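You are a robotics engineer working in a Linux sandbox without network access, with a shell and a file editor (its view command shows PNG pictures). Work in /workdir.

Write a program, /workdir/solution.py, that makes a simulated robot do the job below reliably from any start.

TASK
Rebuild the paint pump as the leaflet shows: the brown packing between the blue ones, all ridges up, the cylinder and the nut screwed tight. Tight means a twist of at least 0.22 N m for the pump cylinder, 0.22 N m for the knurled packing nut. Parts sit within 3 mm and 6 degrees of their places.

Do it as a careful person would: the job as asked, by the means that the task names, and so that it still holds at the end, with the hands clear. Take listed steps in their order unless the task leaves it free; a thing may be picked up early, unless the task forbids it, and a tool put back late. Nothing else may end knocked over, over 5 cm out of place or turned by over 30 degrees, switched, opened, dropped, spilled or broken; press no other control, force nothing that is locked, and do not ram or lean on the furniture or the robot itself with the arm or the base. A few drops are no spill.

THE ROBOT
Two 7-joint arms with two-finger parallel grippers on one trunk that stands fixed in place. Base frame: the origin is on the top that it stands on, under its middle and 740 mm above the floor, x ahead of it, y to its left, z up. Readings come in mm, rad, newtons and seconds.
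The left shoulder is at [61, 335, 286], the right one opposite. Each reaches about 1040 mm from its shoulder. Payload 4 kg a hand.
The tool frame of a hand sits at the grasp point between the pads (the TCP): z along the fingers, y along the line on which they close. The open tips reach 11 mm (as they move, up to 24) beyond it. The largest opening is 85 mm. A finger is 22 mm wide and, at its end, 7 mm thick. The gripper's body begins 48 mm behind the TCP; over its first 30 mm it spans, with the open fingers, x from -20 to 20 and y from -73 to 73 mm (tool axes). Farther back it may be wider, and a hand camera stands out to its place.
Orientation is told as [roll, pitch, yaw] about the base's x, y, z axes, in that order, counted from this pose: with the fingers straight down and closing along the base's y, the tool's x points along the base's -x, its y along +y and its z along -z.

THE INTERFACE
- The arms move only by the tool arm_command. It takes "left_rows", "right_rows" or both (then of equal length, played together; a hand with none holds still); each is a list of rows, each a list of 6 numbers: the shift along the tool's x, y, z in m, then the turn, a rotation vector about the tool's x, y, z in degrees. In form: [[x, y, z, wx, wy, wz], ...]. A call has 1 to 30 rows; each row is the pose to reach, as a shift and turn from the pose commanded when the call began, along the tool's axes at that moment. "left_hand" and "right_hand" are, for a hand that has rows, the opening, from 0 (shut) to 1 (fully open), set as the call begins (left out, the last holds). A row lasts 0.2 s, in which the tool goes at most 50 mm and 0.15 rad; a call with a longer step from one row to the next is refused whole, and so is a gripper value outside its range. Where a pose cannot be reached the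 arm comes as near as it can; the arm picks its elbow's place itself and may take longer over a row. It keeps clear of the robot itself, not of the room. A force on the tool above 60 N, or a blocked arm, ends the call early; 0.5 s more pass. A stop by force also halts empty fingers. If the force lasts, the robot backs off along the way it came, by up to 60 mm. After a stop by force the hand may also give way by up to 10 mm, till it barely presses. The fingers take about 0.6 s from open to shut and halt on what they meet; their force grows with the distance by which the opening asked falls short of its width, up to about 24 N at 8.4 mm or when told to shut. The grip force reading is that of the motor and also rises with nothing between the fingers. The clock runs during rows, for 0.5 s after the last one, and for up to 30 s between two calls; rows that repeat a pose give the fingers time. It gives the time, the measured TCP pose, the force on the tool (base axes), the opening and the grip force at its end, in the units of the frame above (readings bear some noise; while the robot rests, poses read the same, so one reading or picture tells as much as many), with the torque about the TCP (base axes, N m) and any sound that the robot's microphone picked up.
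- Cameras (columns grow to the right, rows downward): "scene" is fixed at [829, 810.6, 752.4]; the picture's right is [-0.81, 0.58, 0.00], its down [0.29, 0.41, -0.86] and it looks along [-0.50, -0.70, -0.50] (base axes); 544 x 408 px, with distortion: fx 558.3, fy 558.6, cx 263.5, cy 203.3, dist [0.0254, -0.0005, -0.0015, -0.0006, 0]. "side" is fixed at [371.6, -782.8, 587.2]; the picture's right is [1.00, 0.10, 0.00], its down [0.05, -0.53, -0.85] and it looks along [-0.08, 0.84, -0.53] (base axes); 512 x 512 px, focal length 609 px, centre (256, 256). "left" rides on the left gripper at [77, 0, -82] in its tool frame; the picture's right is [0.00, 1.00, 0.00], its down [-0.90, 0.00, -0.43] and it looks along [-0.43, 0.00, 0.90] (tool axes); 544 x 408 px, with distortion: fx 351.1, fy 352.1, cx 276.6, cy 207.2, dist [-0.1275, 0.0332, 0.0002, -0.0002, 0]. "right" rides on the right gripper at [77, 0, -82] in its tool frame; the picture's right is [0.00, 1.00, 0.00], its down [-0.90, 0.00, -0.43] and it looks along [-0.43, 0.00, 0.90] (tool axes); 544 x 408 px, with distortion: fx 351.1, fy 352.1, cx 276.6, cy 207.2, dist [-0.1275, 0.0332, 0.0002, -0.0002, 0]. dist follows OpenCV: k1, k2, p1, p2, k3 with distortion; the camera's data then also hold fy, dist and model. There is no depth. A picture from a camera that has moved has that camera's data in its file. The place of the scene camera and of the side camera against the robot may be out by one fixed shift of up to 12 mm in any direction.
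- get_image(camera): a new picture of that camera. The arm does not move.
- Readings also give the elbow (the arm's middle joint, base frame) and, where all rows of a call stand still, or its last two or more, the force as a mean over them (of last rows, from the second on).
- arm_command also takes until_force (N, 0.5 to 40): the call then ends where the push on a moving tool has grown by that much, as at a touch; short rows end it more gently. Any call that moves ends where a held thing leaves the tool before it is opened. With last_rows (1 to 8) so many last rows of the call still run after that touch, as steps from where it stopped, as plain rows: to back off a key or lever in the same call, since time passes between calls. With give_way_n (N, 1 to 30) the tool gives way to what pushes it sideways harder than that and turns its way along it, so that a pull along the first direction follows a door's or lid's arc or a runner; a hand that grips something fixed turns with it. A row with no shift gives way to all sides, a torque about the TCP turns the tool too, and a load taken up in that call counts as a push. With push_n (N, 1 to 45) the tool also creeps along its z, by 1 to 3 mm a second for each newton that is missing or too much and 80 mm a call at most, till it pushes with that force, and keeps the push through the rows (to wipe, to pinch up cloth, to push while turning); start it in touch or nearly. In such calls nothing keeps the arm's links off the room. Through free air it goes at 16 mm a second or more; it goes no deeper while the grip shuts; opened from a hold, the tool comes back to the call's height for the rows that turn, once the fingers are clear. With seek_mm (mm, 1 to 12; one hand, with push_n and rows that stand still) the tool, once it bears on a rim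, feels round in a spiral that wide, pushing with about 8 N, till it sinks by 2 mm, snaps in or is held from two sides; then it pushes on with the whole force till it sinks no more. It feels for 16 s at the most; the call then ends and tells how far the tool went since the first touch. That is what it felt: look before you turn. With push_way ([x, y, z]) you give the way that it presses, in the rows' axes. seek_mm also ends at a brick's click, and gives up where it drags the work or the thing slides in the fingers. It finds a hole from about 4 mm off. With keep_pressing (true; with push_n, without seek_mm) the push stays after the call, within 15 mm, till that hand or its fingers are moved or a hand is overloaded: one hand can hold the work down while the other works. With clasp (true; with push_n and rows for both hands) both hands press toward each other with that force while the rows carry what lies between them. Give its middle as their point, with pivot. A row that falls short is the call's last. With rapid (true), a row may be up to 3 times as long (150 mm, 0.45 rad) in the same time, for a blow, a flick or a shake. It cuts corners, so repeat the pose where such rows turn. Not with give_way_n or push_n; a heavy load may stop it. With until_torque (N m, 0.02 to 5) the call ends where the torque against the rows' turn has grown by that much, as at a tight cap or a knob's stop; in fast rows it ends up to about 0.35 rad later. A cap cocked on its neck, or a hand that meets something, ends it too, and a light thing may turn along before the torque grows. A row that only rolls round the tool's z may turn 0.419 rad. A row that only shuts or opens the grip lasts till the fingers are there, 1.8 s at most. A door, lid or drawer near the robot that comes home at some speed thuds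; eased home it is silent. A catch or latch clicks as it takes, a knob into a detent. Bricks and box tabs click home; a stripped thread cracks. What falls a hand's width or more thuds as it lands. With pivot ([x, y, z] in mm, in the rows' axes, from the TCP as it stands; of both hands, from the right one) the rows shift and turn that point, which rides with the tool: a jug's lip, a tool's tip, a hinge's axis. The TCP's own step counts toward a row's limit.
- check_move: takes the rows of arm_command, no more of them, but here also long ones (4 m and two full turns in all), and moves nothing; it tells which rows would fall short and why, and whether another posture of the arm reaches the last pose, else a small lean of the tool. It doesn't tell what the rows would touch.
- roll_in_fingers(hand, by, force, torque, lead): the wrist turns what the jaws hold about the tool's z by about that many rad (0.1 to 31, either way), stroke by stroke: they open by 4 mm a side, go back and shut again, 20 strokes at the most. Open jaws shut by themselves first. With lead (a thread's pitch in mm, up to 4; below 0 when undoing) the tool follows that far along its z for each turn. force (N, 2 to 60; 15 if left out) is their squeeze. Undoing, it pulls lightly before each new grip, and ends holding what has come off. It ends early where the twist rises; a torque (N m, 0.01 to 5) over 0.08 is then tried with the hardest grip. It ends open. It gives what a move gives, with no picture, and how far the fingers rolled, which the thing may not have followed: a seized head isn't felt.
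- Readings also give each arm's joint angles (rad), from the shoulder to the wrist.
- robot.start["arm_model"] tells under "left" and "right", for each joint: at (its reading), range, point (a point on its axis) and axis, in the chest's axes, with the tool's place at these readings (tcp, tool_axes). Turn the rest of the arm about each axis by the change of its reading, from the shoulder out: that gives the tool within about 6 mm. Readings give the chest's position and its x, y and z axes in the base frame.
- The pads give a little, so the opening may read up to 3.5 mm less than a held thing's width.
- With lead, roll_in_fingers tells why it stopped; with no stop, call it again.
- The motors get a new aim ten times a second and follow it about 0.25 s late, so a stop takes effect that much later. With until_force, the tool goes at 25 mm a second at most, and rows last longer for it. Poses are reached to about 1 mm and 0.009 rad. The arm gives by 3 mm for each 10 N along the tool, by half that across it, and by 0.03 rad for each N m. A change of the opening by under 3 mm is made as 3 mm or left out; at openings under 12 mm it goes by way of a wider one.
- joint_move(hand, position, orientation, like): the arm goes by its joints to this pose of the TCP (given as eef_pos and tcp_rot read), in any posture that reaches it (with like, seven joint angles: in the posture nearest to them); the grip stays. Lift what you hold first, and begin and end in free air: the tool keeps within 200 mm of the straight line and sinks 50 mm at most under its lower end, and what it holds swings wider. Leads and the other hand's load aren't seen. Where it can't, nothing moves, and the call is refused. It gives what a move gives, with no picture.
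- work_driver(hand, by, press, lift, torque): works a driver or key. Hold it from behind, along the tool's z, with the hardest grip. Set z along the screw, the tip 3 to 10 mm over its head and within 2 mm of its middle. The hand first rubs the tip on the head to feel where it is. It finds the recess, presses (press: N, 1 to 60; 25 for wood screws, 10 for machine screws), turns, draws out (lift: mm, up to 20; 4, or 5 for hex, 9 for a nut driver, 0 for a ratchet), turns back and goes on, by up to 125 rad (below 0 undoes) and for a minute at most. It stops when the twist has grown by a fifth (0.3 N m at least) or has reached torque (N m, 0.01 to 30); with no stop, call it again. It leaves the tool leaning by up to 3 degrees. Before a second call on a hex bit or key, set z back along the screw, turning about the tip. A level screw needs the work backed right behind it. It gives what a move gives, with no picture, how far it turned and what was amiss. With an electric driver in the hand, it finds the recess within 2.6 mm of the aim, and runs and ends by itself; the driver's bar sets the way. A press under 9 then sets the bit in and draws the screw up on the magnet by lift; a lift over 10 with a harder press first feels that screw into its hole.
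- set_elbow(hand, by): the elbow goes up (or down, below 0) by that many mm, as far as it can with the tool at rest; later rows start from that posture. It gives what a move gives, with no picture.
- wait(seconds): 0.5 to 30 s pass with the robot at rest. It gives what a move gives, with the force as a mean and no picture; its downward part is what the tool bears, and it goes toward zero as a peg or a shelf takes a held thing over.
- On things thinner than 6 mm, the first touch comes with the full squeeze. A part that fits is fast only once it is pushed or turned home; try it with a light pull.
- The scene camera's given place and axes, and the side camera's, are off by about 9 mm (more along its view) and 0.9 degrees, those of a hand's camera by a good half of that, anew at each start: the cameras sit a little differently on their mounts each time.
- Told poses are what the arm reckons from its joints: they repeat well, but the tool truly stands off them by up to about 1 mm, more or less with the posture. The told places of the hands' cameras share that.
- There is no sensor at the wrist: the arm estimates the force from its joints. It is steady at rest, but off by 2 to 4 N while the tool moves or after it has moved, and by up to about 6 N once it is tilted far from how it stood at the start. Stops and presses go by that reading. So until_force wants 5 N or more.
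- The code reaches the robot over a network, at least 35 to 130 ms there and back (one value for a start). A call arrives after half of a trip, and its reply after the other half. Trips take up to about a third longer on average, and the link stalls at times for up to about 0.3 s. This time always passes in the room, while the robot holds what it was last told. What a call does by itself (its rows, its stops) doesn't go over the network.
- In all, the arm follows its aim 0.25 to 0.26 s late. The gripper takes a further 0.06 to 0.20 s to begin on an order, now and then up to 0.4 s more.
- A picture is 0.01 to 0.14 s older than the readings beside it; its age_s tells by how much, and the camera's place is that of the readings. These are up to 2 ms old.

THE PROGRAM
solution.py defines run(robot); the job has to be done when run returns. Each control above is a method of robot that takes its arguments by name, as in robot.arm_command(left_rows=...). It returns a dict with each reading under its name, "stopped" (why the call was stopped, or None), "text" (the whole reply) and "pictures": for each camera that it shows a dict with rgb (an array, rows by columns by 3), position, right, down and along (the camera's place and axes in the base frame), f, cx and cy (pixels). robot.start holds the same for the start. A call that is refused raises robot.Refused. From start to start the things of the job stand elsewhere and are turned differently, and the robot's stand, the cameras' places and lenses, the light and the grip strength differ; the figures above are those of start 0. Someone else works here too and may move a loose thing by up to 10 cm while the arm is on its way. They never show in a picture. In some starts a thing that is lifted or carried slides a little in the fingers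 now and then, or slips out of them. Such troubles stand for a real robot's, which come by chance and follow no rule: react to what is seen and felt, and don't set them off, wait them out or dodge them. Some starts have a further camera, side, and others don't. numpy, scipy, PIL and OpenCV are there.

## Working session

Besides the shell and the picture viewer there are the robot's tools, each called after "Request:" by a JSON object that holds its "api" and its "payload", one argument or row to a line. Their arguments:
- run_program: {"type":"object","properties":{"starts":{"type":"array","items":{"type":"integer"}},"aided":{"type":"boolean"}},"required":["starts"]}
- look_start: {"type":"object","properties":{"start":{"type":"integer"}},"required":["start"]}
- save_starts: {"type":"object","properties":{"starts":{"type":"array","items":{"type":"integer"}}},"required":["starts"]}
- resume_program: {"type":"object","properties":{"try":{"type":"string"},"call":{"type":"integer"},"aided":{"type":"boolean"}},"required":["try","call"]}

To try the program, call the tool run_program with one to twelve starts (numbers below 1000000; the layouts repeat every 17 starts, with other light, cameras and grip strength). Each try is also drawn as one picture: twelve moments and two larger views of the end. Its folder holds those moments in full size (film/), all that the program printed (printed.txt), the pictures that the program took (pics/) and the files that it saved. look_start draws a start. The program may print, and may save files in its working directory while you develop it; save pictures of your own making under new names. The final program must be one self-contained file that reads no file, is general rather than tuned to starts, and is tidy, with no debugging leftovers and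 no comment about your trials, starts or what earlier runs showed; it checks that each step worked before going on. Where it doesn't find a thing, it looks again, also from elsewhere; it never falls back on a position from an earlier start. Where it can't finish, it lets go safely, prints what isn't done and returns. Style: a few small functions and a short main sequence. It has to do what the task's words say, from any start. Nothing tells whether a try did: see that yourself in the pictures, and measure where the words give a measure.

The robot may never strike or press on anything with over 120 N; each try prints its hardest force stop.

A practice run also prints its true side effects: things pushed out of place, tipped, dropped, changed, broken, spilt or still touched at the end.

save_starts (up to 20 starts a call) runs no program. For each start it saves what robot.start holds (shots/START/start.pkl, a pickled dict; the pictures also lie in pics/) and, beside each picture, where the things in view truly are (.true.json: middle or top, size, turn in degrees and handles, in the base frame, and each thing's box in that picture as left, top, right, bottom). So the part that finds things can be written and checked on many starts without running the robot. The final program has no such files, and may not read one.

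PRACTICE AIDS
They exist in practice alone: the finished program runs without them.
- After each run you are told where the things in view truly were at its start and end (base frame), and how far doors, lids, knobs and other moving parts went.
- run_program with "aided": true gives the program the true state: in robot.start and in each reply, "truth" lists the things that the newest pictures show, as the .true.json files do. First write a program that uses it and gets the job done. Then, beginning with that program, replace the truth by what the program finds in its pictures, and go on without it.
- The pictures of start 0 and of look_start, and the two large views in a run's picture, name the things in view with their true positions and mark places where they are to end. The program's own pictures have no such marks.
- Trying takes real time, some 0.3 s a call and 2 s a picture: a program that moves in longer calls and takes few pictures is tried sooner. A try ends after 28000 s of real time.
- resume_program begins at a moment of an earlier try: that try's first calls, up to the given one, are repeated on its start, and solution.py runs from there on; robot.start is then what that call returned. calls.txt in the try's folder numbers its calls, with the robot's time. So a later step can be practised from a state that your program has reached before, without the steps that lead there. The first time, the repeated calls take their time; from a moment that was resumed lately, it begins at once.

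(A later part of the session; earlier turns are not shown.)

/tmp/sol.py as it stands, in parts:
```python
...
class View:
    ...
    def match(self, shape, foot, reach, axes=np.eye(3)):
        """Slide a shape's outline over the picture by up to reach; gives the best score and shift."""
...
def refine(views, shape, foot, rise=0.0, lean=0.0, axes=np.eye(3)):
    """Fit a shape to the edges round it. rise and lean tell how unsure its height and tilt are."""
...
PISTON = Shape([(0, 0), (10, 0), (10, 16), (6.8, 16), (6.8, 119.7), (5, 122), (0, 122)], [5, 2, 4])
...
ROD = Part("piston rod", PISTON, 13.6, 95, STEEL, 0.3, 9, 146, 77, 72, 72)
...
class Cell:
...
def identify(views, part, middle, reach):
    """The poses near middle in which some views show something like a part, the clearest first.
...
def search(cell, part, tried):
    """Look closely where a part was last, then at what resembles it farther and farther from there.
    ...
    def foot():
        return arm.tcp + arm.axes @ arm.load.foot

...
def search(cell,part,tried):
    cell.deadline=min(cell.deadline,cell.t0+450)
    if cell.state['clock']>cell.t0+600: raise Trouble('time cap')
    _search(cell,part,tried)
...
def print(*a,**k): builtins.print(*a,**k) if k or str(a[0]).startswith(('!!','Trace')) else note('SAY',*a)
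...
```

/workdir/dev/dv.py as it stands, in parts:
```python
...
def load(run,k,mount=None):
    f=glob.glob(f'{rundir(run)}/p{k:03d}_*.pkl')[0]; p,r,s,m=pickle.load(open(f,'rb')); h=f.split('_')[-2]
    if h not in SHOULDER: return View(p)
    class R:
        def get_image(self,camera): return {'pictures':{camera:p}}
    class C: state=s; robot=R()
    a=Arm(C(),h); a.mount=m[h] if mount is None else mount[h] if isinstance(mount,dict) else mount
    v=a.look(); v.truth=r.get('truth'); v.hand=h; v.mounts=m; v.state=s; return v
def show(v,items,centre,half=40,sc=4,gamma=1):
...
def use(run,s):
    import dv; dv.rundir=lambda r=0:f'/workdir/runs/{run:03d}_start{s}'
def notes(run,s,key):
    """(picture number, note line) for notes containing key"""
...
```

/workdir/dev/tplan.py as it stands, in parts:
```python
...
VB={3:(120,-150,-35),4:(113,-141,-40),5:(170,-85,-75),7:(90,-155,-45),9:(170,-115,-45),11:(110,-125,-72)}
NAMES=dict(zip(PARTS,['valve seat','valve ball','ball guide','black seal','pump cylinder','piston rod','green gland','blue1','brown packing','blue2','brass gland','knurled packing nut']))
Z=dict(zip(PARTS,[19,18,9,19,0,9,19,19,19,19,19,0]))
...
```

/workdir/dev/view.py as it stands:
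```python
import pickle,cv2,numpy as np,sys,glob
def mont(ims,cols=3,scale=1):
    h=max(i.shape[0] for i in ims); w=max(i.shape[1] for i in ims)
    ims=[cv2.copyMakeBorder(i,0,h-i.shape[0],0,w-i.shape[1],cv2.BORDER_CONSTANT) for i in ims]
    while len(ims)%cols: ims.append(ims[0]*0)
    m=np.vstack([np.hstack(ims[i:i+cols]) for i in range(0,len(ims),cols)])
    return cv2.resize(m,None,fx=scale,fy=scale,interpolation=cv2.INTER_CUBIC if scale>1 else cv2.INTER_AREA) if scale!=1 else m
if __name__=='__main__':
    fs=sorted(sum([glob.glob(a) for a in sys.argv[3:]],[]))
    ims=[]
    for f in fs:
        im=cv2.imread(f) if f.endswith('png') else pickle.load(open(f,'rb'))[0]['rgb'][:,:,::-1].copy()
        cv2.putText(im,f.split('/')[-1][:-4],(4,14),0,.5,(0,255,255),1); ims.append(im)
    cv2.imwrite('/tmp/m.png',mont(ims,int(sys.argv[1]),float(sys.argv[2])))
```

```bash
cd /workdir; python3 - <<'E'
import sys; sys.path.insert(0,'dev')
from dv import *
for r,s in ((42,3),(42,6),(42,1),(42,13)):
    print(r,s,*[(n,l[:130].replace('piston rod','')) for n,l in notes(r,s,'piston rod') if not l.startswith(('fit','inhand'))][:17],sep='\n  ')
E
```

```text
42
  3
  (88, 'spot  [  88.23 -108.44    9.  ] [-1.5 -0.5 -0. ] 0.64 0.07')
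  (89, 'spot  [  88.59 -108.21    9.  ] [ 0.4  0.2 -0. ] 0.62 1.0')
  (89, 'DROP  [  89. -108.  126.] [0. 0. 8.] 930.2')
  (92, 'close  [  88. -108.   61.] 0.0 3 [  86.19 -111.56   70.1 ] 0.05 0.47 0.47')
  (95, 'wide  [  88. -108.   10.] [([87.0, -109.0, 70.0], 0.66)] 5')
  (98, 'close  [106. -88.   9.] 0.39 3 [  90.1  -108.98   70.11] 0.05 0.48 0.48')
  (101, 'wide  [ 288. -108.   10.] [([174.0, -142.0, 12.0], 0.46)] 11')
  (104, 'close  [ 174. -142.   12.] 0.46 3 [  90.1  -108.98   70.11] 0.05 0.48 0.48')
  (106, 'close  [ 422. -168.    7.] 0.45 2 [  90.1  -108.98   70.11] 0.05 0.48 0.48')
  (109, 'close  [ 183. -216.   11.] 0.38 3 [  90.1  -108.98   70.11] 0.05 0.48 0.48')
  (112, 'wide  [189.  65.  10.] [] 0')
  (115, 'wide  [-11.  65.  10.] [] 0')
  (115, 'wide  [-112. -108.   10.] [] 0')
  (118, 'wide  [ -12. -282.   10.] [] 0')
  (121, 'wide  [ 188. -282.   10.] [([174.0, -143.0, 8.0], 0.44)] 9')
  (124, 'close  [ 322. -273.    7.] 0.42 3 [ 324.57 -272.05    4.98] 1.59 0.5 0.5')
  (126, 'close  [ 255. -264.    8.] 0.4 2 [ 324.57 -272.05    4.98] 1.59 0.5 0.5')
42
  6
  (117, 'spot  [ 199.62 -237.48    9.  ] [ 0.2  0.2 -0. ] 0.63 0.07')
  (118, 'spot  [ 199.81 -236.92    9.  ] [ 0.2  0.6 -0. ] 0.6 0.83')
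  (118, 'DROP  [ 194. -219.  153.] [-2.  7.  0.] 992.2')
  (121, 'close  [ 187. -199.   61.] 0.0 3 [ 172.52 -233.02    7.35] 1.61 0.39 0.39')
  (124, 'wide  [ 187. -199.   10.] [([173.0, -233.0, 8.0], 0.39)] 2')
  (127, 'close  [ 173. -233.    8.] 0.39 3 [ 172.52 -233.02    7.35] 1.61 0.39 0.39')
  (130, 'wide  [ 387. -199.   10.] [] 0')
  (133, 'wide  [287. -26.  10.] [([165.0, 41.0, 13.0], 0.5)] 7')
  (136, 'close  [165.  41.  13.] 0.5 3 [163.45  40.52  13.54] 1.77 0.42 0.42')
  (139, 'close  [ 375. -160.   14.] 0.4 3 [163.45  40.52  13.54] 1.77 0.42 0.42')
  (142, 'close  [255. -98.  10.] 0.38 3 [163.45  40.52  13.54] 1.77 0.42 0.42')
  (145, 'wide  [ 87. -26.  10.] [([108.0, -32.0, 7.0], 0.43)] 1')
  (148, 'close  [108. -32.   7.] 0.43 3 [163.45  40.52  13.54] 1.77 0.42 0.42')
  (151, 'wide  [ -13. -199.   10.] [([-77.0, -153.0, 8.0], 0.52)] 10')
  (154, 'close  [ -77. -153.    8.] 0.52 3 [ -79.84 -162.83    8.69] 1.6 0.59 0.59')
  (154, 'found  [ -79.84 -162.83    8.81] [ 0.36  0.93 -0.03]')
  (155, 'spot  [-101.29 -218.62   10.42] [0.8 1.  0. ] 0.61 0.96')
42
  1
  (55, 'spot  [ 208.92 -256.71    9.  ] [0.  1.7 0. ] 0.57 0.74')
  (56, 'spot  [ 208.16 -257.8     9.  ] [-0.8 -1.1  0. ] 0.57 0.96')
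  (56, 'DROP  [ 185. -189.  195.] [-4. 11.  0.] 487.6')
  (59, 'close  [ 164. -154.   61.] 0.0 3 [ 168.84 -172.86    7.36] 1.58 0.43 0.43')
  (62, 'wide  [ 164. -154.   10.] [([75.0, -245.0, 9.0], 0.68)] 11')
  (64, 'close  [  75. -245.    9.] 0.68 2 [  73.98 -245.87    9.57] 1.6 0.56 0.56')
  (66, 'close  [  60. -256.   14.] 0.47 2 [  73.98 -245.87    9.57] 1.6 0.56 0.56')
  (66, 'found  [  73.98 -245.87    8.72] [-0.81 -0.59 -0.03]')
  (67, 'spot  [ 124.74 -208.66   10.73] [ 1.5  1.3 -0. ] 0.7 0.67')
  (68, 'spot  [ 125.1  -210.33   10.73] [ 0.4 -1.7 -0. ] 0.52 0.0')
  (71, 'close  [251.   2.  -0.] 0.0 3 [250.22   2.98   7.15] 1.63 0.55 0.55')
  (74, 'wide  [281. -51.  10.] [([251.0, 2.0, 7.0], 0.55)] 8')
  (77, 'close  [165. -11.  14.] 0.43 3 [250.22   2.98   7.15] 1.63 0.55 0.55')
  (80, 'wide  [481. -51.  10.] [] 0')
  (80, 'found  [250.22   2.98  10.35] [-0.5   0.86 -0.06]')
  (81, 'spot  [268.09 -35.54  14.06] [-12.7  14.1  -0. ] 0.63 0.1')
  (82, 'spot  [265.43 -31.09  14.06] [-2.7  4.4 -0. ] 0.49 0.0')
42
  13
  (123, 'spot  [ 213.89 -202.63    9.  ] [ 0.6 -0.9 -0. ] 0.61 0.78')
  (124, 'spot  [ 213.81 -202.91    9.  ] [-0.1 -0.3  0. ] 0.62 0.79')
  (124, 'DROP  [ 192. -161.  166.] [-4.  9.  0.] 1173.1')
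  (127, 'close  [ 181. -133.   61.] 0.0 3 [ 141.28 -145.52    8.28] 1.58 0.42 0.42')
  (130, 'wide  [ 181. -133.   10.] [([276.0, -72.0, 10.0], 0.59)] 14')
  (133, 'close  [276. -72.  10.] 0.59 3 [274.85 -74.37  13.31] 1.67 0.56 0.56')
  (136, 'close  [292. -69.  12.] 0.44 3 [274.85 -74.37  13.31] 1.67 0.56 0.56')
  (139, 'close  [110. -34.  13.] 0.42 3 [274.85 -74.37  13.31] 1.67 0.56 0.56')
  (139, 'found  [274.85 -74.37  12.55] [ 0.98  0.17 -0.1 ]')
  (140, 'spot  [215.63 -85.86  18.56] [ 0.5 -0.8  0. ] 0.63 0.96')
  (141, 'spot  [218.17 -84.81  18.56] [2.5 1.  0. ] 0.61 0.0')
  (144, 'close  [249.  51.  61.] 0.0 3 [248.92  50.86  61.36] 0.0 0.74 0.74')
  (144, 'found  [248.92  50.86  61.  ] [-0. -0.  1.]')
  (145, 'spot  [248.96  50.6    0.  ] [ 0.  -0.3 -0. ] 0.57 0.0')
  (146, 'spot  [248.71  50.67   0.  ] [-0.3  0.1 -0. ] 0.57 0.76')
  (148, 'lowered  [ 0.43  0.08 72.7 ] [0. 0. 0.]')
  (149, 'inspect  [ 1.43  2.53 -0.  ] 0.46 0.0')
```

```bash
cd /workdir; python3 dev/view.py 4 0.75 'runs/042_start6/p119*' 'runs/042_start6/p12[0-4]*' 'runs/042_start6/p13[1-6]*'; cp /tmp/m.png /tmp/m1.png; python3 dev/view.py 3 0.75 'runs/042_start3/p09[0-5]*'; cp /tmp/m.png /tmp/m2.png
```

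```text
(no output)
```

View /tmp/m1.png

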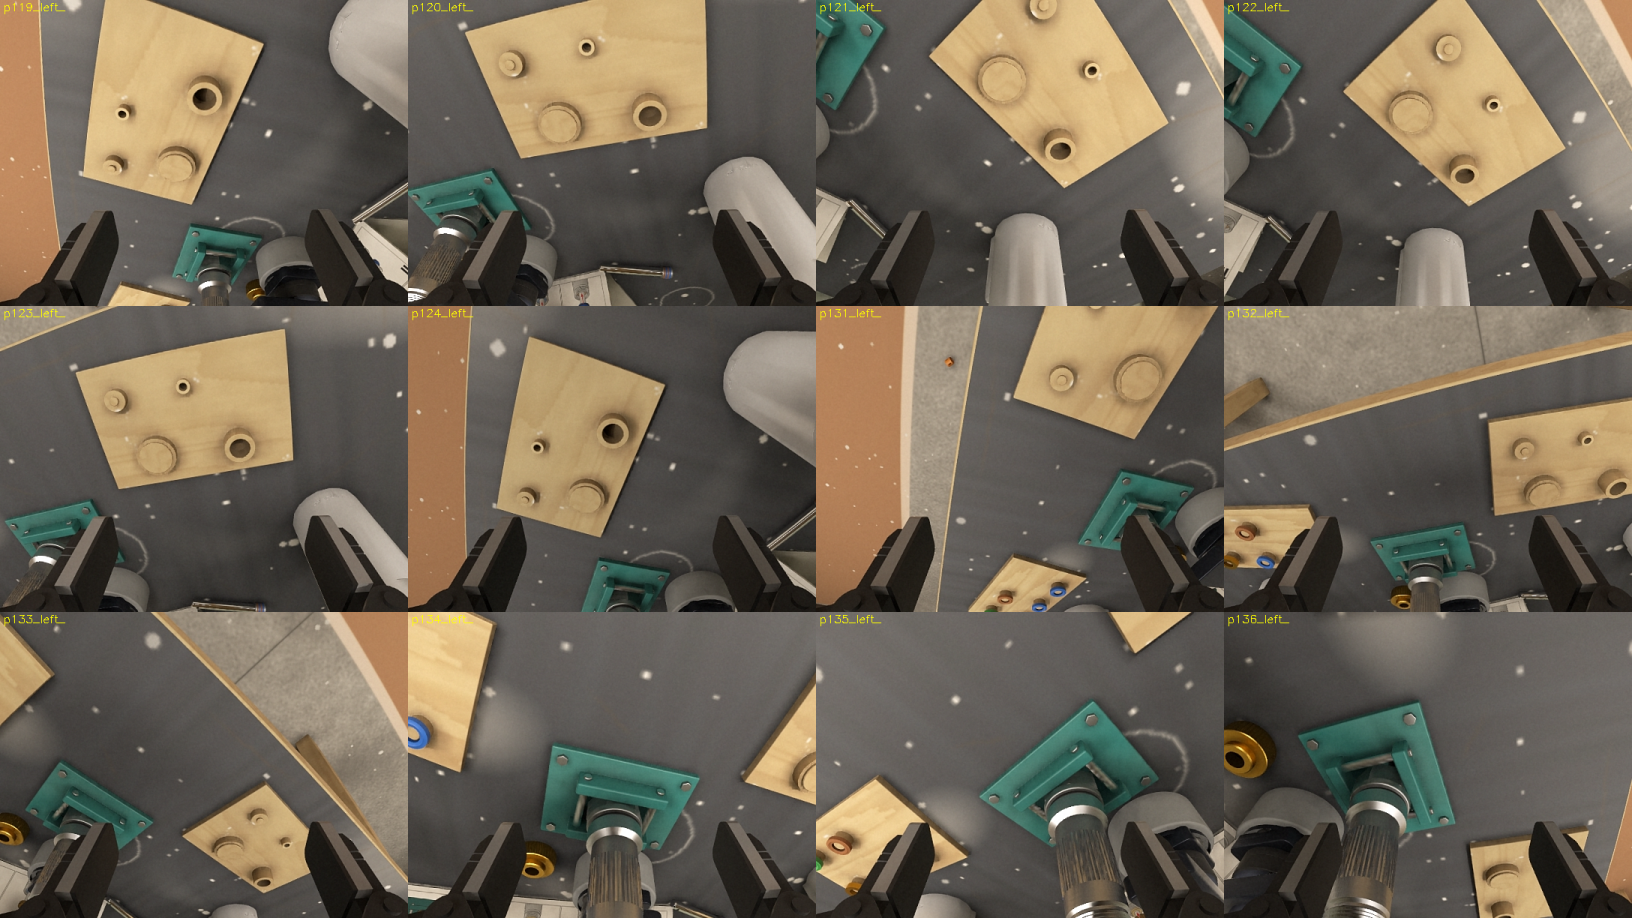

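View /tmp/m2.png

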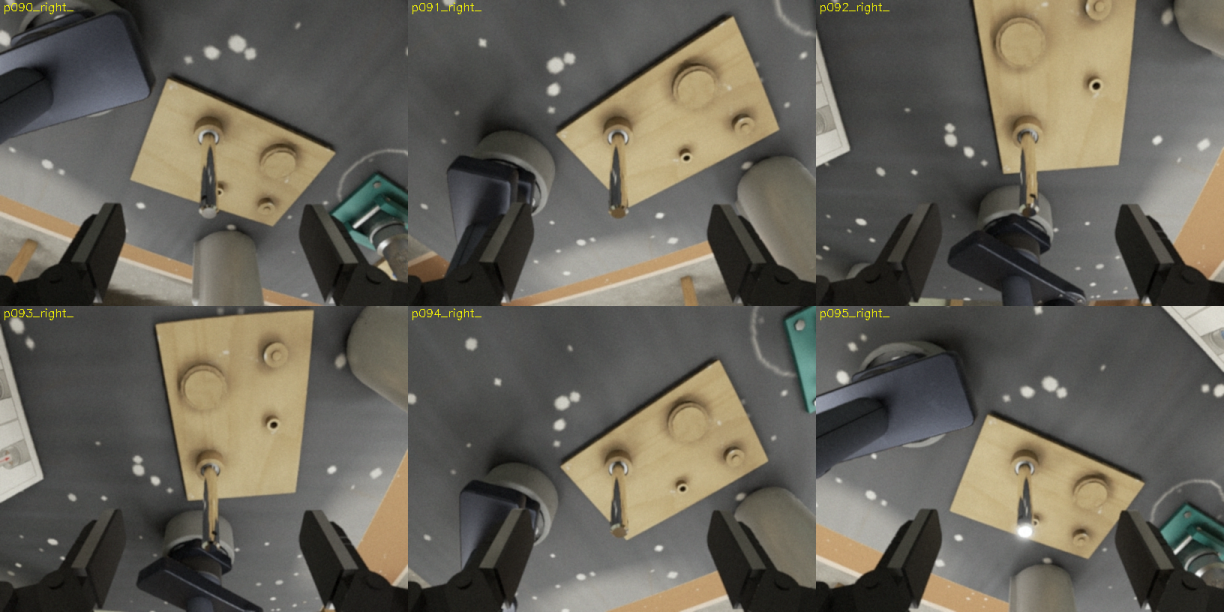

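```bash
cd /workdir; cat > /tmp/r1.py <<'E'
import sys; sys.path.insert(0,'/workdir/dev')
from dv import *
use(42,3); ims=[]
for ks in ((90,91,92),(93,94,95),(96,97,98)):
    vs=[load(42,k) for k in ks]; mid=np.array([88,-108,61.])
    f=identify(vs,ROD,mid,30)
    print([(x.foot.round(1).tolist(),x.up.round(2).tolist(),round(float(x.score),2)) for x in f[:4]])
    print(' level',[(x.foot.round(1).tolist(),round(float(x.score),2)) for x in f if x.tilt==0][:3])
    for sh in (PISTON,PISTON.fallen):
      for lean in (0,0.05):
        g=refine(vs,sh,np.array([88.5,-108.2,9]),3,lean); print('  laid',lean,g.foot,g.up,round(g.score,2),[round(v.match(sh,g.foot,0,g.axes)[0],2) for v in vs])
    for v in vs: ims.append(show(v,[(PISTON.fallen,g)],mid+[0,0,20],half=70,sc=3))
cv2.imwrite('/tmp/m.png',mont(ims[:6],3))
E
python3 /tmp/r1.py
```

```text
[([85.3, -114.6, 9.2], [0.02, 0.05, 1.0], 0.47), ([83.5, -104.6, 9.2], [0.03, -0.03, 1.0], 0.45), ([86.6, -107.0, 9.8], [-0.0, -0.0, 1.0], 0.43), ([86.8, -110.6, 8.7], [0.0, -0.0, 1.0], 0.41)]
 level [([86.6, -107.0, 9.8], 0.43), ([86.8, -110.6, 8.7], 0.41), ([83.5, -110.0, 9.8], 0.31)]
  laid 0 [  87.28 -108.7     9.14] [0. 0. 1.] 0.54 [0.56, 0.55, 0.51]
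  laid 0.05 [  86.6  -108.92    9.29] [0.01 0.   1.  ] 0.53 [0.56, 0.55, 0.48]
  laid 0 [  87.25 -108.77    9.1 ] [0. 0. 1.] 0.54 [0.54, 0.53, 0.54]
  laid 0.05 [  86.9  -108.75    9.28] [ 0.01 -0.    1.  ] 0.54 [0.54, 0.54, 0.53]
[([86.9, -109.1, 9.2], [0.0, 0.0, 1.0], 0.65), ([86.3, -109.0, 9.5], [0.01, 0.0, 1.0], 0.58), ([85.6, -112.7, 9.3], [0.01, 0.03, 1.0], 0.52), ([152.9, -126.3, 9.0], [-0.78, 0.63, -0.01], 0.39)]
 level [([86.9, -109.1, 9.2], 0.65), ([84.1, -108.7, 9.3], 0.39), ([91.8, -107.5, 9.2], 0.33)]
  laid 0 [  87.07 -108.93    9.27] [ 0. -0.  1.] 0.6 [0.43, 0.63, 0.74]
  laid 0.05 [  86.41 -108.94    9.39] [ 0.01 -0.    1.  ] 0.59 [0.41, 0.64, 0.73]
  laid 0 [  87.06 -108.95    9.26] [ 0. -0.  1.] 0.57 [0.51, 0.58, 0.61]
  laid 0.05 [  86.62 -108.73    9.44] [ 0.01 -0.    1.  ] 0.58 [0.52, 0.6, 0.61]
[([92.9, -108.9, 9.1], [-0.05, -0.0, 1.0], 0.48), ([154.2, -124.6, 15.9], [-0.79, 0.61, -0.06], 0.41), ([189.8, -154.8, 13.2], [-0.78, 0.63, -0.02], 0.39), ([151.9, -125.4, 9.9], [-0.76, 0.64, 0.04], 0.39)]
 level [([89.9, -109.5, 8.7], 0.33), ([91.3, -107.4, 8.9], 0.32), ([77.8, -106.1, 6.6], 0.22)]
  laid 0 [  87.25 -109.06    8.9 ] [0. 0. 1.] 0.53 [0.54, 0.58, 0.47]
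  laid 0.05 [  86.46 -109.46    8.98] [0.01 0.   1.  ] 0.54 [0.55, 0.63, 0.44]
  laid 0 [  87.26 -108.9     8.9 ] [ 0. -0.  1.] 0.56 [0.55, 0.6, 0.53]
  laid 0.05 [  87.2  -108.76    8.9 ] [ 0. -0.  1.] 0.56 [0.55, 0.6, 0.53]
```

View /tmp/m.png

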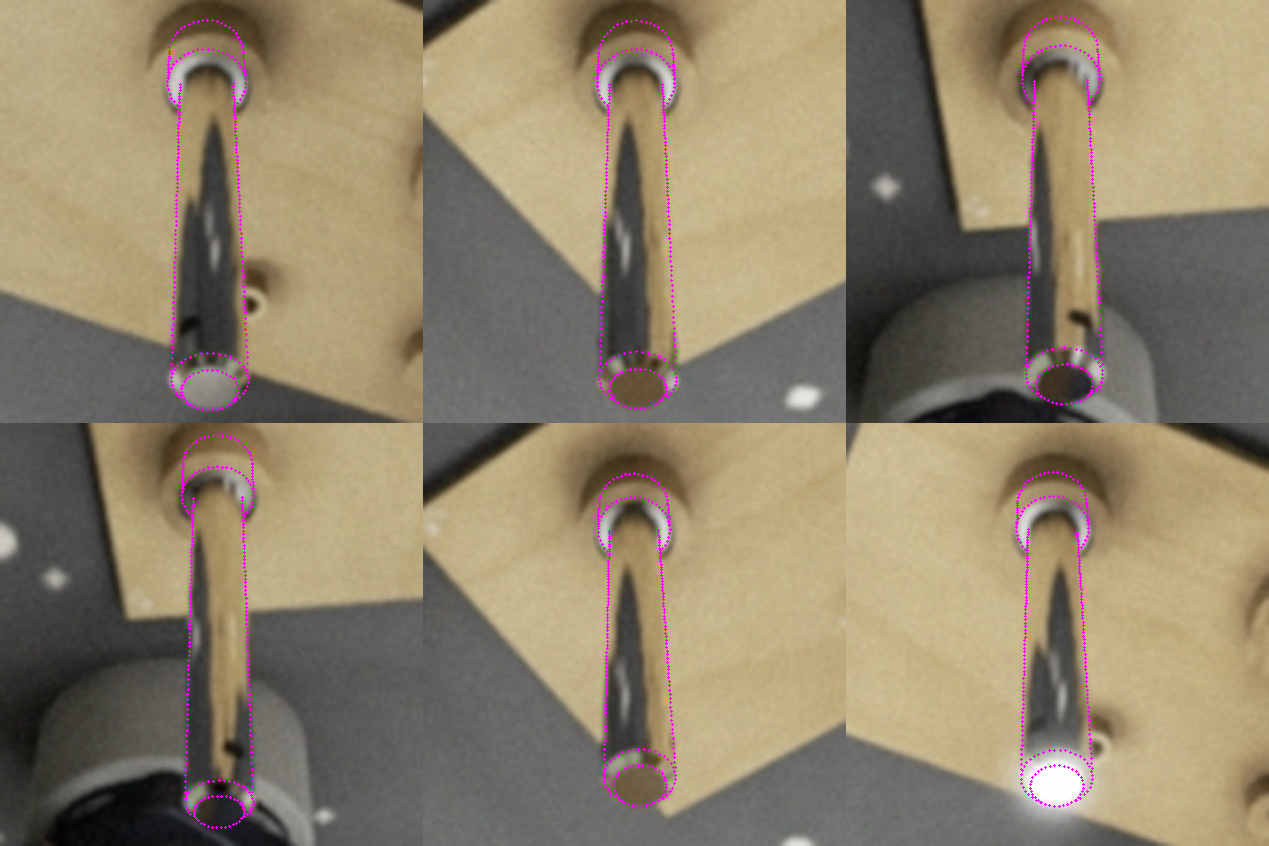

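```bash
cd /workdir; python3 - <<'E'
import sys; sys.path.insert(0,'dev')
from dv import *
for r,s in ((42,8),(42,11),(42,3)):
    print(r,s,*[(n,l[:120].replace('pump cylinder','')) for n,l in notes(r,s,'pump cylinder') if not l.startswith(('fit','inhand'))][:32],sep='\n  ')
E
grep -n 'roll_' runs/042_start8/log.txt | cut -c1-60,150-420
```

```text
42
  8
  (108, 'spot  [  -7.13 -188.53    0.  ] [1.1 1.6 0. ] 0.83 1.0')
  (109, 'spot  [  -6.94 -188.46    0.  ] [0.2 0.1 0. ] 0.73 0.99')
  (109, 'DROP  [   8. -183.  138.] [3. 3. 0.] 933.1')
  (112, 'close  [  16. -174.   52.] 0.0 3 [   6.89 -183.93   52.56] 0.0 0.77 0.77')
  (112, 'found  [   6.89 -183.93   52.  ] [-0. -0.  1.]')
  (113, 'spot  [   6.36 -183.9     0.  ] [-0.5  0.   0. ] 0.76 0.99')
  (114, 'spot  [   6.19 -183.26    0.  ] [-0.2  0.6  0. ] 0.73 0.98')
  (116, 'lowered  [-0.49 -0.34 49.9 ] [0. 0. 0.]')
  (117, 'inspect  [-0.22  0.12  0.  ] 0.79 0.98')
  (117, '!!  the  is not both down and tight')
42
  11
  (91, 'spot  [ 292.13 -121.16    0.  ] [-0.2  0.2  0. ] 0.82 0.95')
  (92, 'spot  [ 292.28 -121.59    0.  ] [ 0.1 -0.4  0. ] 0.74 0.93')
  (92, 'DROP  [ 292. -122.  106.] [0. 0. 8.] 835.7')
  (95, 'close  [ 292. -121.   52.] 0.0 3 [ 292.38 -122.1    52.53] 0.0 0.81 0.81')
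  (95, 'found  [ 292.38 -122.1    52.  ] [-0. -0.  1.]')
  (96, 'spot  [ 292.33 -122.34    0.  ] [-0.1 -0.2  0. ] 0.86 0.94')
  (97, 'spot  [ 292.12 -122.15    0.  ] [-0.2  0.2  0. ] 0.77 0.88')
  (101, 'close  [ 309. -262.   52.] 0.0 3 [ 341.95 -299.43   56.28] 0.0 0.28 0.28')
  (104, 'wide  [ 309. -262.   10.] [] 0')
  (107, 'wide  [ 509. -262.   10.] [([459.0, -180.0, 21.0], 0.47)] 4')
  (109, 'close  [ 459. -180.   21.] 0.47 2 [ 459.63 -180.33   20.98] 1.63 0.4 0.4')
  (111, 'wide  [409. -88.  10.] [([460.0, -180.0, 22.0], 0.44)] 3')
  (114, 'wide  [209. -88.  10.] [] 0')
  (117, 'wide  [ 109. -262.   10.] [] 0')
  (120, 'wide  [ 209. -435.   10.] [] 0')
  (123, 'wide  [ 409. -435.   10.] [] 0')
  (123, 'found  [ 459.63 -180.33   22.43] [ 0.95 -0.3  -0.06]')
  (123, 'SAY Looking again: no hand can take the  where it seems to lie.')
  (125, 'close  [ 460. -180.   22.] 0.4 2 [ 459.51 -180.62   21.2 ] 1.63 0.4 0.3')
  (128, 'wide  [ 410. -165.   10.] [([460.0, -180.0, 21.0], 0.49)] 1')
  (131, 'wide  [ 610. -165.   10.] [] 0')
  (131, '!!  the  is not to be found')
42
  3
  (58, 'spot  [ 312.59 -150.98    0.  ] [-0.8 -1.9  0. ] 0.78 1.0')
  (59, 'spot  [ 312.39 -151.56    0.  ] [-0.2 -0.6  0. ] 0.74 0.99')
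  (59, 'DROP  [ 313. -152.   93.] [0. 0. 2.] 538.0')
  (62, 'close  [ 312. -152.   52.] 0.0 3 [ 301.   -203.66   25.07] 1.56 0.3 0.3')
  (65, 'wide  [ 312. -152.   10.] [([221.0, -240.0, 22.0], 0.51)] 8')
  (68, 'close  [ 221. -240.   22.] 0.51 3 [ 220.91 -240.51   22.43] 1.63 0.54 0.54')
  (68, 'found  [ 220.91 -240.51   22.25] [-0.9  -0.43 -0.06]')
  (69, 'spot  [ 268.06 -217.8    25.49] [0.3 0.3 0. ] 0.57 0.88')
  (70, 'spot  [ 268.39 -218.05   25.49] [ 0.3 -0.3  0. ] 0.52 0.88')
  (73, 'close  [ 303. -156.   -0.] 0.0 3 [ 302.58 -155.16   21.06] 1.63 0.52 0.52')
  (76, 'wide  [ 354. -169.   10.] [([302.0, -155.0, 21.0], 0.51)] 5')
  (76, 'found  [ 302.58 -155.16   22.31] [-0.96  0.26 -0.06]')
  (77, 'spot  [ 351.78 -168.04   25.47] [-0.9  0.8 -0. ] 0.53 0.91')
  (78, 'spot  [ 351.26 -167.51   25.47] [-0.5  0.5 -0. ] 0.51 0.0')
  (81, 'close  [ 428. -376.   52.] 0.0 3 [ 427.38 -376.36   52.06] 0.0 0.81 0.81')
  (81, 'found  [ 427.38 -376.36   52.  ] [ 0. -0.  1.]')
  (82, 'spot  [ 426.67 -376.64    0.  ] [-0.7 -0.3  0. ] 0.86 0.94')
  (83, 'spot  [ 427.3  -376.15    0.  ] [0.6 0.5 0. ] 0.77 0.91')
  (85, 'lowered  [-0.43  0.09 50.  ] [0. 0. 0.]')
  (86, 'inspect  [-0.14 -0.32  0.  ] 0.77 0.93')
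  (87, 'inspect  [-0.16 -0.03  0.  ] 0.77 0.97')
607: 491  1777 1083.4 roll_ l [114.7, -68.7, 133.9] [0.0, -0olled: 0.506 strokes: 2
614: 498  1820 1111.1 roll_ l [114.6, -69.5, 132.3] [0.0, 0.olled: 0.506 strokes: 1
621: 505  1879 1146.2 roll_ l [114.7, -69.0, 131.7] [0.0, 0.led: 0.506 strokes: 2
632: 516  1969 1195.7 roll_ l [115.3, -68.9, 133.9] [0.0, -0olled: 0.506 strokes: 2
660: 544  2150 1301.6 roll_ r [116.0, -70.6, 131.8] [-0.0, 0rolled: 0.506 strokes: 1
667: 551  2198 1327.4 roll_ r [115.4, -69.3, 132.8] [0.0, -0rolled: 0.506 strokes: 1
674: 558  2244 1353.3 roll_ r [115.0, -69.7, 133.2] [0.0, 0.lled: 0.506 strokes: 1
685: 569  2331 1402.1 roll_ r [115.3, -69.8, 132.4] [-0.01, s rolled: 0.506 strokes: 2
```

```bash
cd /workdir; sed -n '588,622p' runs/042_start8/log.txt | cut -c1-135; sed -n '607p;614p' runs/042_start8/log.txt | cut -c150-700; echo; grep -n -A22 'spot pump cylinder \[ 292.12' runs/042_start11/log.txt | cut -c1-260; ls runs/042_start8/film | head -20
```

```text
 472  1641 1007.1 arm_c l [115.5, -69.4, 132.2] [-0.01, 0.0, 0.34] w 37.6 23.3 F [-2.6, -4.0, -0.9] q [0.7, 0.9, -1.4, 1.9, 1.0, 1.2, 0
 473  1646 1010.4 arm_c l [115.2, -68.9, 132.2] [0.0, 0.0, -3.14] w 52.4 0.1 F [-1.0, 0.6, -0.5] q [1.9, 0.5, 0.7, 1.9, -0.4, 0.8, -1.0
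 474  1652 1014.0 arm_c l [115.1, -69.7, 132.3] [-0.01, 0.0, 0.34] w 38.8 22.1 F [-4.0, 0.7, 2.2] q [0.7, 0.9, -1.4, 1.9, 1.0, 1.2, 0.4
 475  1657 1017.3 arm_c l [114.9, -68.5, 133.0] [0.0, -0.0, -3.13] w 52.4 0.1 F [-2.4, 0.9, -1.2] q [1.9, 0.5, 0.7, 1.9, -0.4, 0.8, -1.
 476  1663 1021.3 arm_c l [114.7, -69.8, 132.4] [-0.01, 0.0, 0.34] w 38.8 23.2 F [-4.3, -1.1, 0.2] q [0.6, 0.9, -1.4, 1.9, 1.0, 1.2, 0.
 477  1668 1024.8 arm_c l [115.3, -68.9, 133.0] [0.0, -0.0, -3.14] w 52.8 0.0 F [-2.4, 0.5, -0.8] q [1.9, 0.5, 0.7, 1.9, -0.4, 0.8, -1.
 478  1675 1028.7 arm_c l [114.5, -69.9, 132.6] [-0.01, 0.01, 0.34] w 37.6 23.2 F [-3.9, -1.2, -0.9] q [0.6, 0.9, -1.4, 1.9, 1.0, 1.2, 
 479  1679 1032.0 arm_c l [115.2, -68.7, 133.2] [0.0, -0.0, -3.14] w 52.4 0.0 F [-1.4, 0.0, -0.3] q [1.9, 0.5, 0.7, 1.9, -0.4, 0.8, -1.
 480  1686 1035.8 arm_c l [115.4, -69.5, 133.3] [-0.01, 0.0, 0.34] w 38.4 22.8 F [-1.4, 0.7, 2.4] q [0.6, 0.9, -1.4, 1.9, 1.0, 1.2, 0.4
 481  1692 1039.1 arm_c l [115.5, -68.9, 133.0] [0.0, -0.0, -3.14] w 52.4 0.1 F [-0.7, -0.2, -1.6] q [1.9, 0.5, 0.7, 1.9, -0.4, 0.8, -1
 482  1702 1043.0 arm_c l [114.5, -69.9, 132.8] [-0.01, 0.0, 0.34] w 38.8 22.8 F [-2.0, -1.4, -1.4] q [0.6, 0.9, -1.4, 1.9, 1.0, 1.2, 0
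 483  1708 1046.3 arm_c l [114.8, -69.0, 132.4] [-0.0, 0.0, -3.14] w 52.8 0.1 F [-1.7, 0.5, -0.7] q [1.9, 0.5, 0.7, 1.9, -0.4, 0.8, -1.
 484  1719 1050.1 arm_c l [116.7, -69.2, 132.3] [-0.0, 0.0, 0.34] w 38.4 23.3 F [0.1, 1.7, 3.9] q [0.6, 0.9, -1.4, 1.9, 1.0, 1.2, 0.4]
 485  1725 1053.6 arm_c l [114.8, -69.0, 133.1] [-0.0, -0.0, -3.14] w 52.4 0.1 F [0.4, 1.2, -0.3] q [1.9, 0.5, 0.7, 1.9, -0.4, 0.8, -1.
 486  1732 1057.2 arm_c l [117.7, -69.0, 132.7] [-0.0, -0.0, 0.34] w 38.8 22.2 F [1.6, 0.9, 1.5] q [0.6, 0.9, -1.4, 1.9, 1.0, 1.2, 0.4]
 487  1738 1060.7 arm_c l [115.0, -69.2, 133.2] [0.0, -0.0, -3.13] w 52.4 0.0 F [-1.8, 1.6, 0.3] q [1.9, 0.5, 0.7, 1.9, -0.4, 0.8, -1.0
 488  1745 1064.4 arm_c l [117.9, -68.8, 133.2] [-0.0, -0.0, 0.34] w 38.8 22.4 F [-0.3, 1.4, 0.9] q [0.6, 0.9, -1.4, 1.9, 1.0, 1.2, 0.4
 489  1750 1067.8 arm_c l [115.3, -68.6, 133.1] [0.0, 0.0, -3.14] w 52.4 0.2 F [-1.5, -0.3, -0.4] q [1.9, 0.5, 0.7, 1.9, -0.4, 0.8, -1.
 490  1753 1070.2 arm_c l [115.2, -68.9, 133.0] [-0.0, -0.0, 2.14] w 52.4 0.0 F [-1.7, 0.6, -0.3] q [1.7, 0.5, 0.4, 1.9, -0.2, 0.8, -0.
 491  1777 1083.4 roll_ l [114.7, -68.7, 133.9] [0.0, -0.0, 1.64] w 59.2 0.0 F [-1.8, 1.0, -0.2] q [1.5, 0.4, 0.1, 1.9, -0.1, 0.8, 0.1]
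 492  1781 1086.7 arm_c l [115.3, -69.1, 131.5] [0.0, 0.0, 3.14] w 52.4 0.0 F [-1.5, 1.4, -0.4] q [1.8, 0.5, 0.4, 1.9, -0.3, 0.8, -1.2]
 493  1787 1090.5 arm_c l [115.9, -69.5, 132.7] [-0.01, 0.0, 0.34] w 38.8 22.6 F [0.5, 3.1, 2.2] q [0.6, 1.1, -1.5, 1.9, 1.1, 1.4, 0.3]
 494  1794 1094.7 arm_c l [115.1, -70.0, 131.7] [0.0, 0.0, 3.14] w 52.4 0.0 F [-0.7, 1.4, -0.3] q [1.8, 0.5, 0.5, 1.9, -0.3, 0.8, -1.2]
 495  1802 1098.6 arm_c l [116.5, -69.6, 132.8] [0.0, 0.0, 0.34] w 38.8 22.5 F [-1.4, 3.4, 2.0] q [0.6, 1.1, -1.5, 1.9, 1.1, 1.4, 0.3]
 496  1807 1102.4 arm_c l [115.1, -69.8, 132.1] [0.0, -0.0, -3.14] w 52.4 0.1 F [-0.8, 0.8, -1.3] q [1.8, 0.5, 0.5, 1.9, -0.3, 0.8, -1.
 497  1811 1105.6 arm_c l [114.7, -69.7, 132.0] [0.0, 0.0, 2.14] w 52.4 0.1 F [0.1, 0.1, -0.4] q [1.6, 0.4, 0.2, 1.9, -0.1, 0.8, -0.3]
 498  1820 1111.1 roll_ l [114.6, -69.5, 132.3] [0.0, 0.0, 1.64] w 58.4 0.0 F [-0.7, -0.1, -1.6] q [1.4, 0.4, -0.1, 1.9, 0.0, 0.8, 0.0]
 499  1824 1114.3 arm_c l [115.2, -68.6, 131.8] [0.0, 0.0, -3.14] w 52.0 0.0 F [-1.7, -0.2, 0.2] q [1.7, 0.5, 0.3, 1.9, -0.2, 0.8, -1.2
 500  1833 1118.4 arm_c l [117.4, -69.1, 132.1] [0.0, -0.0, 0.34] w 38.8 22.8 F [3.0, 0.9, -0.5] q [0.7, 0.9, -1.3, 1.9, 1.0, 1.2, 0.5]
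 501  1838 1121.8 arm_c l [115.3, -69.2, 131.8] [0.0, 0.0, -3.13] w 52.4 0.1 F [-1.8, 0.6, 0.5] q [1.9, 0.5, 0.7, 1.9, -0.5, 0.9, -1.0]
 502  1848 1126.1 arm_c l [116.8, -69.1, 132.9] [0.0, -0.0, 0.34] w 38.8 22.7 F [-0.4, 1.5, 1.4] q [0.7, 0.9, -1.3, 1.9, 1.0, 1.2, 0.5]
 503  1853 1129.6 arm_c l [115.3, -68.8, 132.4] [0.0, 0.0, -3.14] w 52.4 0.1 F [-0.9, -0.3, -1.3] q [2.0, 0.5, 0.7, 1.9, -0.5, 0.9, -1.
 504  1855 1132.0 arm_c l [115.6, -68.6, 132.1] [-0.0, 0.0, 2.14] w 52.4 0.1 F [-1.1, 0.5, -0.1] q [1.8, 0.5, 0.5, 1.9, -0.3, 0.8, -0.2
 505  1879 1146.2 roll_ l [114.7, -69.0, 131.7] [0.0, 0.0, 1.47] w 58.9 0.1 F [-0.8, 0.7, 0.4] q [1.6, 0.4, 0.2, 1.9, -0.1, 0.8, 0.3] f
 506  1882 1149.6 arm_c l [114.7, -69.1, 132.7] [0.0, 0.0, -3.14] w 51.6 0.0 F [-1.4, -0.2, 0.2] q [1.9, 0.5, 0.6, 1.9, -0.4, 0.8, -1.1
d: 0.506 strokes: 2
d: 0.506 strokes: 1

494:   # spot pump cylinder [ 292.12 -122.15    0.  ] [-0.2  0.2  0. ] 0.77 0.88
495- 378  1479  869.8 arm_c r [292.6, -122.1, 90.2] [0.0, 0.0, -2.88] w 52.4 0.1 F [-0.3, -0.8, 2.0] q [0.3, 0.5, -0.6, 2.2, 0.5, 0.6, -1.0]
496- 379  1482  871.5 arm_c r [292.5, -122.4, 90.1] [0.0, 0.0, -2.88] w 38.0 32.7 F [-0.1, -2.3, 1.9] q [0.3, 0.5, -0.6, 2.2, 0.5, 0.6, -1.0]
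497- 380  1487  874.1 arm_c r [292.7, -122.2, 146.0] [0.0, 0.0, -2.88] w 38.0 32.3 F [0.4, -0.8, -8.0] q [0.1, 0.3, -0.7, 2.2, 0.3, 0.8, -0.8]
498- 381  1489  875.4 arm_c r [291.9, -121.6, 231.4] [0.0, 0.0, -2.88] w 38.0 32.8 F [-0.5, -1.0, -5.9] q [-0.0, 0.2, -0.8, 2.0, 0.2, 1.0, -0.6]
499- 382 picture 98 right
500-   # inhand pump cylinder [-0.74 -0.   90.2 ] [ 0.   -0.28 -0.1 ] [-0.5  0. ] 0.64
501- 383  1496  877.9 joint r [308.7, -261.6, 220.6] [-0.0, 0.0, 2.89] w 0.0 26.2 F [-0.8, -1.4, -0.1] q [-0.1, 0.0, -0.4, 2.2, -0.0, 1.0, -0.5] like [0.2, -0.1, 0.4, 0.1, 0.0, -0.0, -0.1] heard: thud, thud stopped (right hand): the held thing left the tool; t
502- 384  1498  879.4 arm_c r [309.3, -260.7, 220.6] [-0.0, 0.0, 2.88] w 48.4 0.1 F [0.2, -0.1, -0.5] q [-0.1, 0.0, -0.4, 2.2, -0.0, 1.0, -0.5] heard: thud
503- 385  1500  881.2 arm_c r [309.2, -261.3, 305.7] [-0.0, 0.0, 2.88] w 48.4 0.2 F [0.4, 0.5, -0.1] q [-0.1, -0.1, -0.4, 2.0, -0.0, 1.3, -0.5]
504-   # SAY Looking again: the part slipped out of the right hand.
505- 386  1502  883.0 arm_c r [309.1, -261.3, 305.6] [-0.0, 0.0, 2.88] w 85.2 0.0 F [0.6, 0.3, 0.0] q [-0.1, -0.1, -0.4, 2.0, -0.0, 1.3, -0.5]
506- 387  1504  884.9 joint r [347.5, -261.8, 170.3] [0.0, -0.15, 3.14] w 85.2 0.1 F [0.2, 0.2, 0.2] q [-0.2, 0.3, -0.5, 2.0, 0.1, 1.0, -0.4]
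507- 388 picture 99 right
508- 389  1509  887.8 joint r [327.7, -227.5, 170.6] [0.0, -0.15, -2.09] w 85.2 0.1 F [0.8, -1.8, -0.8] q [0.0, 0.3, -0.5, 2.1, 0.3, 1.0, 0.3]
509- 390 picture 100 right
510- 391  1514  890.9 joint r [288.7, -228.4, 170.5] [0.0, -0.15, -1.05] w 85.2 0.0 F [2.2, -0.7, -0.7] q [-0.3, 0.2, -0.9, 2.3, 0.4, 0.8, 1.1]
511- 392 picture 101 right
512-   # close pump cylinder [ 309. -262.   52.] 0.0 3 [ 341.95 -299.43   56.28] 0.0 0.28 0.28
513- 393  1535  901.3 arm_c r [288.9, -228.2, 170.5] [0.0, -0.15, -1.05] w 85.2 0.0 F [2.3, -0.7, -0.6] q [-0.3, 0.2, -0.9, 2.3, 0.4, 0.8, 1.1]
514- 394  1536  902.6 joint r [268.6, -192.1, 188.6] [0.0, -0.15, -1.05] w 85.2 0.1 F [1.3, -2.1, -1.6] q [-0.2, 0.2, -1.1, 2.2, 0.4, 0.9, 1.0]
515- 395 picture 102 right
516- 396  1541  905.0 joint r [334.6, -216.4, 198.3] [-0.0, -0.0, -2.1] w 85.2 0.0 F [-0.9, -1.2, 0.6] q [-0.3, 0.2, -0.8, 2.1, 0.2, 0.9, 0.4]
00_0s.png
01_40s.png
02_95s.png
03_145s.png
04_205s.png
05_299s.png
06_481s.png
07_670s.png
08_882s.png
09_1036s.png
10_1210s.png
11_1405s.png
```

```bash
cd /workdir; ls runs/042_start8 | grep -v -E '^p[0-9]|^cell'; cat runs/042_start8/printed.txt | head; python3 - <<'E'
import glob,re
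for d in sorted(glob.glob('runs/0[234]*_start*')):
    try: L=open(d+'/log.txt').read().split('\n')
    except: continue
    out=[]; f=None
    for l in L:
        m=re.search(r' w ([\d.]+) ([\d.]+) F',l)
        if m and ' arm_c ' in l and float(m[2])>10: f=float(m[2])
        if ' roll_ ' in l:
            r=re.search(r'rolled: ([\d.]+) strokes: (\d+)',l)
            out.append(f"{f:.0f}N{'T' if 'rose to the torque' in l else '-'}{r[1][:4] if r else ''}/{r[2] if r else ''}")
    if out and (any('-' in o for o in out) or float(out[0].split('N')[0])<25): print(d[5:],*out)
E
```

```text
calls.txt
film
film.png
log.txt
pics
printed.txt
solution.py
start.pkl
!! valve ball the valve ball is not to be found
!! pump cylinder the pump cylinder is not both down and tight
025_start0 24N-0.50/2 24NT0.01/2
025_start10 21N-0.50/2 20NT0.14/2
026_start0 24NT0.03/2 24NT0.01/2
026_start10 21N-0.50/2 21NT0.03/2
026_start9 25N-0.50/1 26N-0.50/1 26NT0.0/2 26NT0.0/2
028_start10 21NT0.03/2 20NT0.01/2
028_start13 23N-0.50/2 23NT0.27/2 25NT0.03/2
028_start7 35N-0.50/2 36NT0.0/2 36NT0.0/2
029_start15 22N-0.50/2 22N-0.50/2 22N-0.50/1 22N-0.50/2 21NT0.0/2 22NT0.01/2
029_start19 19N-0.50/1 20NT0.01/2 20NT0.0/2
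029_start20 24NT0.01/2 24NT0.0/2
029_start8 23N-0.50/1 23N-0.50/2 23NT0.27/2 23NT0.01/2
032_start38 24NT0.0/2 24NT0.01/2
032_start40 28N-0.50/1 29NT0.0/2 29NT0.01/2
032_start41 23N-0.50/1 22N-0.50/2 23NT0.27/2 22NT0.01/2
037_start45 24N-0.50/2 24NT0.0/2 24NT0.03/2
040_start61 24N-0.50/2 24NT0.03/2 23NT0.01/2
040_start62 19NT0.0/2 18NT0.01/2
040_start63 18N-0.0/0 20N-0.0/0 24NT0.01/2 25NT0.0/2
040_start65 19NT0.19/2 18NT0.01/2
041_start1023 23NT0.19/2 25NT0.0/2
041_start1078 24NT0.01/2 24NT0.29/2
041_start70 28N-0.50/1 28NT0.01/2 28NT0.01/2
041_start74 29N-0.50/1 29NT0.0/2 29NT0.01/2
042_start0 24NT0.03/2 23NT0.01/2
042_start8 22N-0.50/2 22N-0.50/1 23N-0.50/2 22N-0.50/2 23N-0.50/1 23N-0.50/1 22N-0.50/1 23N-0.50/2
```

```bash
cd /workdir; grep -h ' roll_ ' runs/042_start8/log.txt runs/029_start15/log.txt runs/032_start41/log.txt runs/041_start70/log.txt runs/040_start62/log.txt | sed -E 's/ q \[[^]]*\]//' | cut -c1-330; tail -3 runs/042_start8/calls.txt | cut -c1-200; grep -l -E 'until_torque' runs/0*/solution.py | tr '\n' ' '
```

```text
 491  1777 1083.4 roll_ l [114.7, -68.7, 133.9] [0.0, -0.0, 1.64] w 59.2 0.0 F [-1.8, 1.0, -0.2] fingers rolled: 0.506 strokes: 2
 498  1820 1111.1 roll_ l [114.6, -69.5, 132.3] [0.0, 0.0, 1.64] w 58.4 0.0 F [-0.7, -0.1, -1.6] fingers rolled: 0.506 strokes: 1
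 505  1879 1146.2 roll_ l [114.7, -69.0, 131.7] [0.0, 0.0, 1.47] w 58.9 0.1 F [-0.8, 0.7, 0.4] fingers rolled: 0.506 strokes: 2
 516  1969 1195.7 roll_ l [115.3, -68.9, 133.9] [0.0, -0.0, 1.66] w 58.9 0.1 F [0.3, -1.2, -1.6] fingers rolled: 0.506 strokes: 2
 544  2150 1301.6 roll_ r [116.0, -70.6, 131.8] [-0.0, 0.0, -2.02] w 57.6 0.1 F [-0.8, 2.4, 0.1] fingers rolled: 0.506 strokes: 1
 551  2198 1327.4 roll_ r [115.4, -69.3, 132.8] [0.0, -0.0, -2.01] w 57.6 0.0 F [-0.3, 2.3, 1.5] fingers rolled: 0.506 strokes: 1
 558  2244 1353.3 roll_ r [115.0, -69.7, 133.2] [0.0, 0.0, -2.02] w 57.6 0.1 F [1.1, 2.8, 0.7] fingers rolled: 0.506 strokes: 1
 569  2331 1402.1 roll_ r [115.3, -69.8, 132.4] [-0.01, -0.0, -2.01] w 57.6 0.1 F [-0.6, 1.9, 0.1] fingers rolled: 0.506 strokes: 2
 164   724  420.6 roll_ l [114.8, -69.7, 132.2] [-0.0, 0.0, 1.67] w 58.8 0.2 F [-0.1, 1.5, 0.3] fingers rolled: 0.506 strokes: 2
 173   787  456.6 roll_ l [114.9, -69.8, 132.1] [0.0, -0.0, 1.66] w 58.5 0.0 F [-0.3, 0.4, 1.0] fingers rolled: 0.506 strokes: 2
 181   825  483.0 roll_ l [115.0, -69.2, 132.7] [-0.0, 0.0, 1.65] w 57.5 0.0 F [0.6, 0.3, 0.2] fingers rolled: 0.506 strokes: 1
 192   886  532.4 roll_ l [114.1, -70.9, 133.1] [0.0, -0.0, 1.67] w 57.5 0.1 F [1.2, -0.9, 0.3] fingers rolled: 0.506 strokes: 2
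 220  1059  639.4 roll_ r [114.8, -69.3, 131.8] [-0.0, -0.0, -1.53] w 57.5 0.0 F [0.8, -2.8, 2.0] fingers rolled: 0.0 strokes: 2 stopped: the twist at the wrist rose to the torque asked for
 380  1729  942.2 roll_ r [115.1, -69.4, 164.2] [0.0, 0.0, -1.7] w 75.1 0.0 F [-0.7, -0.8, -1.5] fingers rolled: 0.017 strokes: 2 stopped: the twist at the wrist rose to the torque asked for
 157   739  373.5 roll_ r [293.7, -314.6, 132.2] [0.0, 0.0, 2.96] w 58.4 0.1 F [-1.1, -2.5, -0.1] fingers rolled: 0.506 strokes: 1
 164   803  409.1 roll_ r [293.7, -314.9, 132.6] [-0.0, -0.0, 2.79] w 58.8 0.1 F [-0.7, -0.1, 0.8] fingers rolled: 0.506 strokes: 2
 171   869  444.4 roll_ r [293.5, -314.6, 131.7] [-0.0, 0.0, 3.05] w 58.8 0.2 F [-0.2, -0.9, 0.3] fingers rolled: 0.279 strokes: 2 stopped: the twist at the wrist rose to the torque asked for
 334  1636  769.1 roll_ r [293.6, -314.7, 164.1] [0.0, -0.0, 3.07] w 74.0 0.1 F [0.7, -0.4, 1.2] fingers rolled: 0.017 strokes: 2 stopped: the twist at the wrist rose to the torque asked for
 153   641  329.3 roll_ l [115.1, -70.3, 132.6] [-0.0, 0.0, 1.39] w 57.6 0.1 F [-0.6, -0.3, -0.4] fingers rolled: 0.506 strokes: 1
 160   708  362.1 roll_ l [114.9, -69.0, 132.1] [0.0, -0.0, 1.85] w 57.6 0.0 F [-0.5, -0.1, 1.7] fingers rolled: 0.017 strokes: 2 stopped: the twist at the wrist rose to the torque asked for
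 327  1440  692.5 roll_ r [114.8, -70.5, 164.1] [-0.0, -0.0, -1.58] w 73.3 0.0 F [0.5, 0.3, -0.4] fingers rolled: 0.017 strokes: 2 stopped: the twist at the wrist rose to the torque asked for
 183   862  419.5 roll_ r [294.4, -314.3, 131.9] [-0.0, 0.0, -2.81] w 57.6 0.1 F [-0.5, -0.9, 0.6] fingers rolled: 0.0 strokes: 2 stopped: the twist at the wrist rose to the torque asked for
 348  1655  737.8 roll_ r [293.4, -314.5, 164.7] [0.0, 0.0, -3.02] w 75.1 0.0 F [2.2, -0.6, 0.4] fingers rolled: 0.017 strokes: 2 stopped: the twist at the wrist rose to the torque asked for
569 1402.1 s roll_in_fingers
570 1403.6 s arm_command
571 1405.4 s arm_command
runs/014_start0/solution.py 
```

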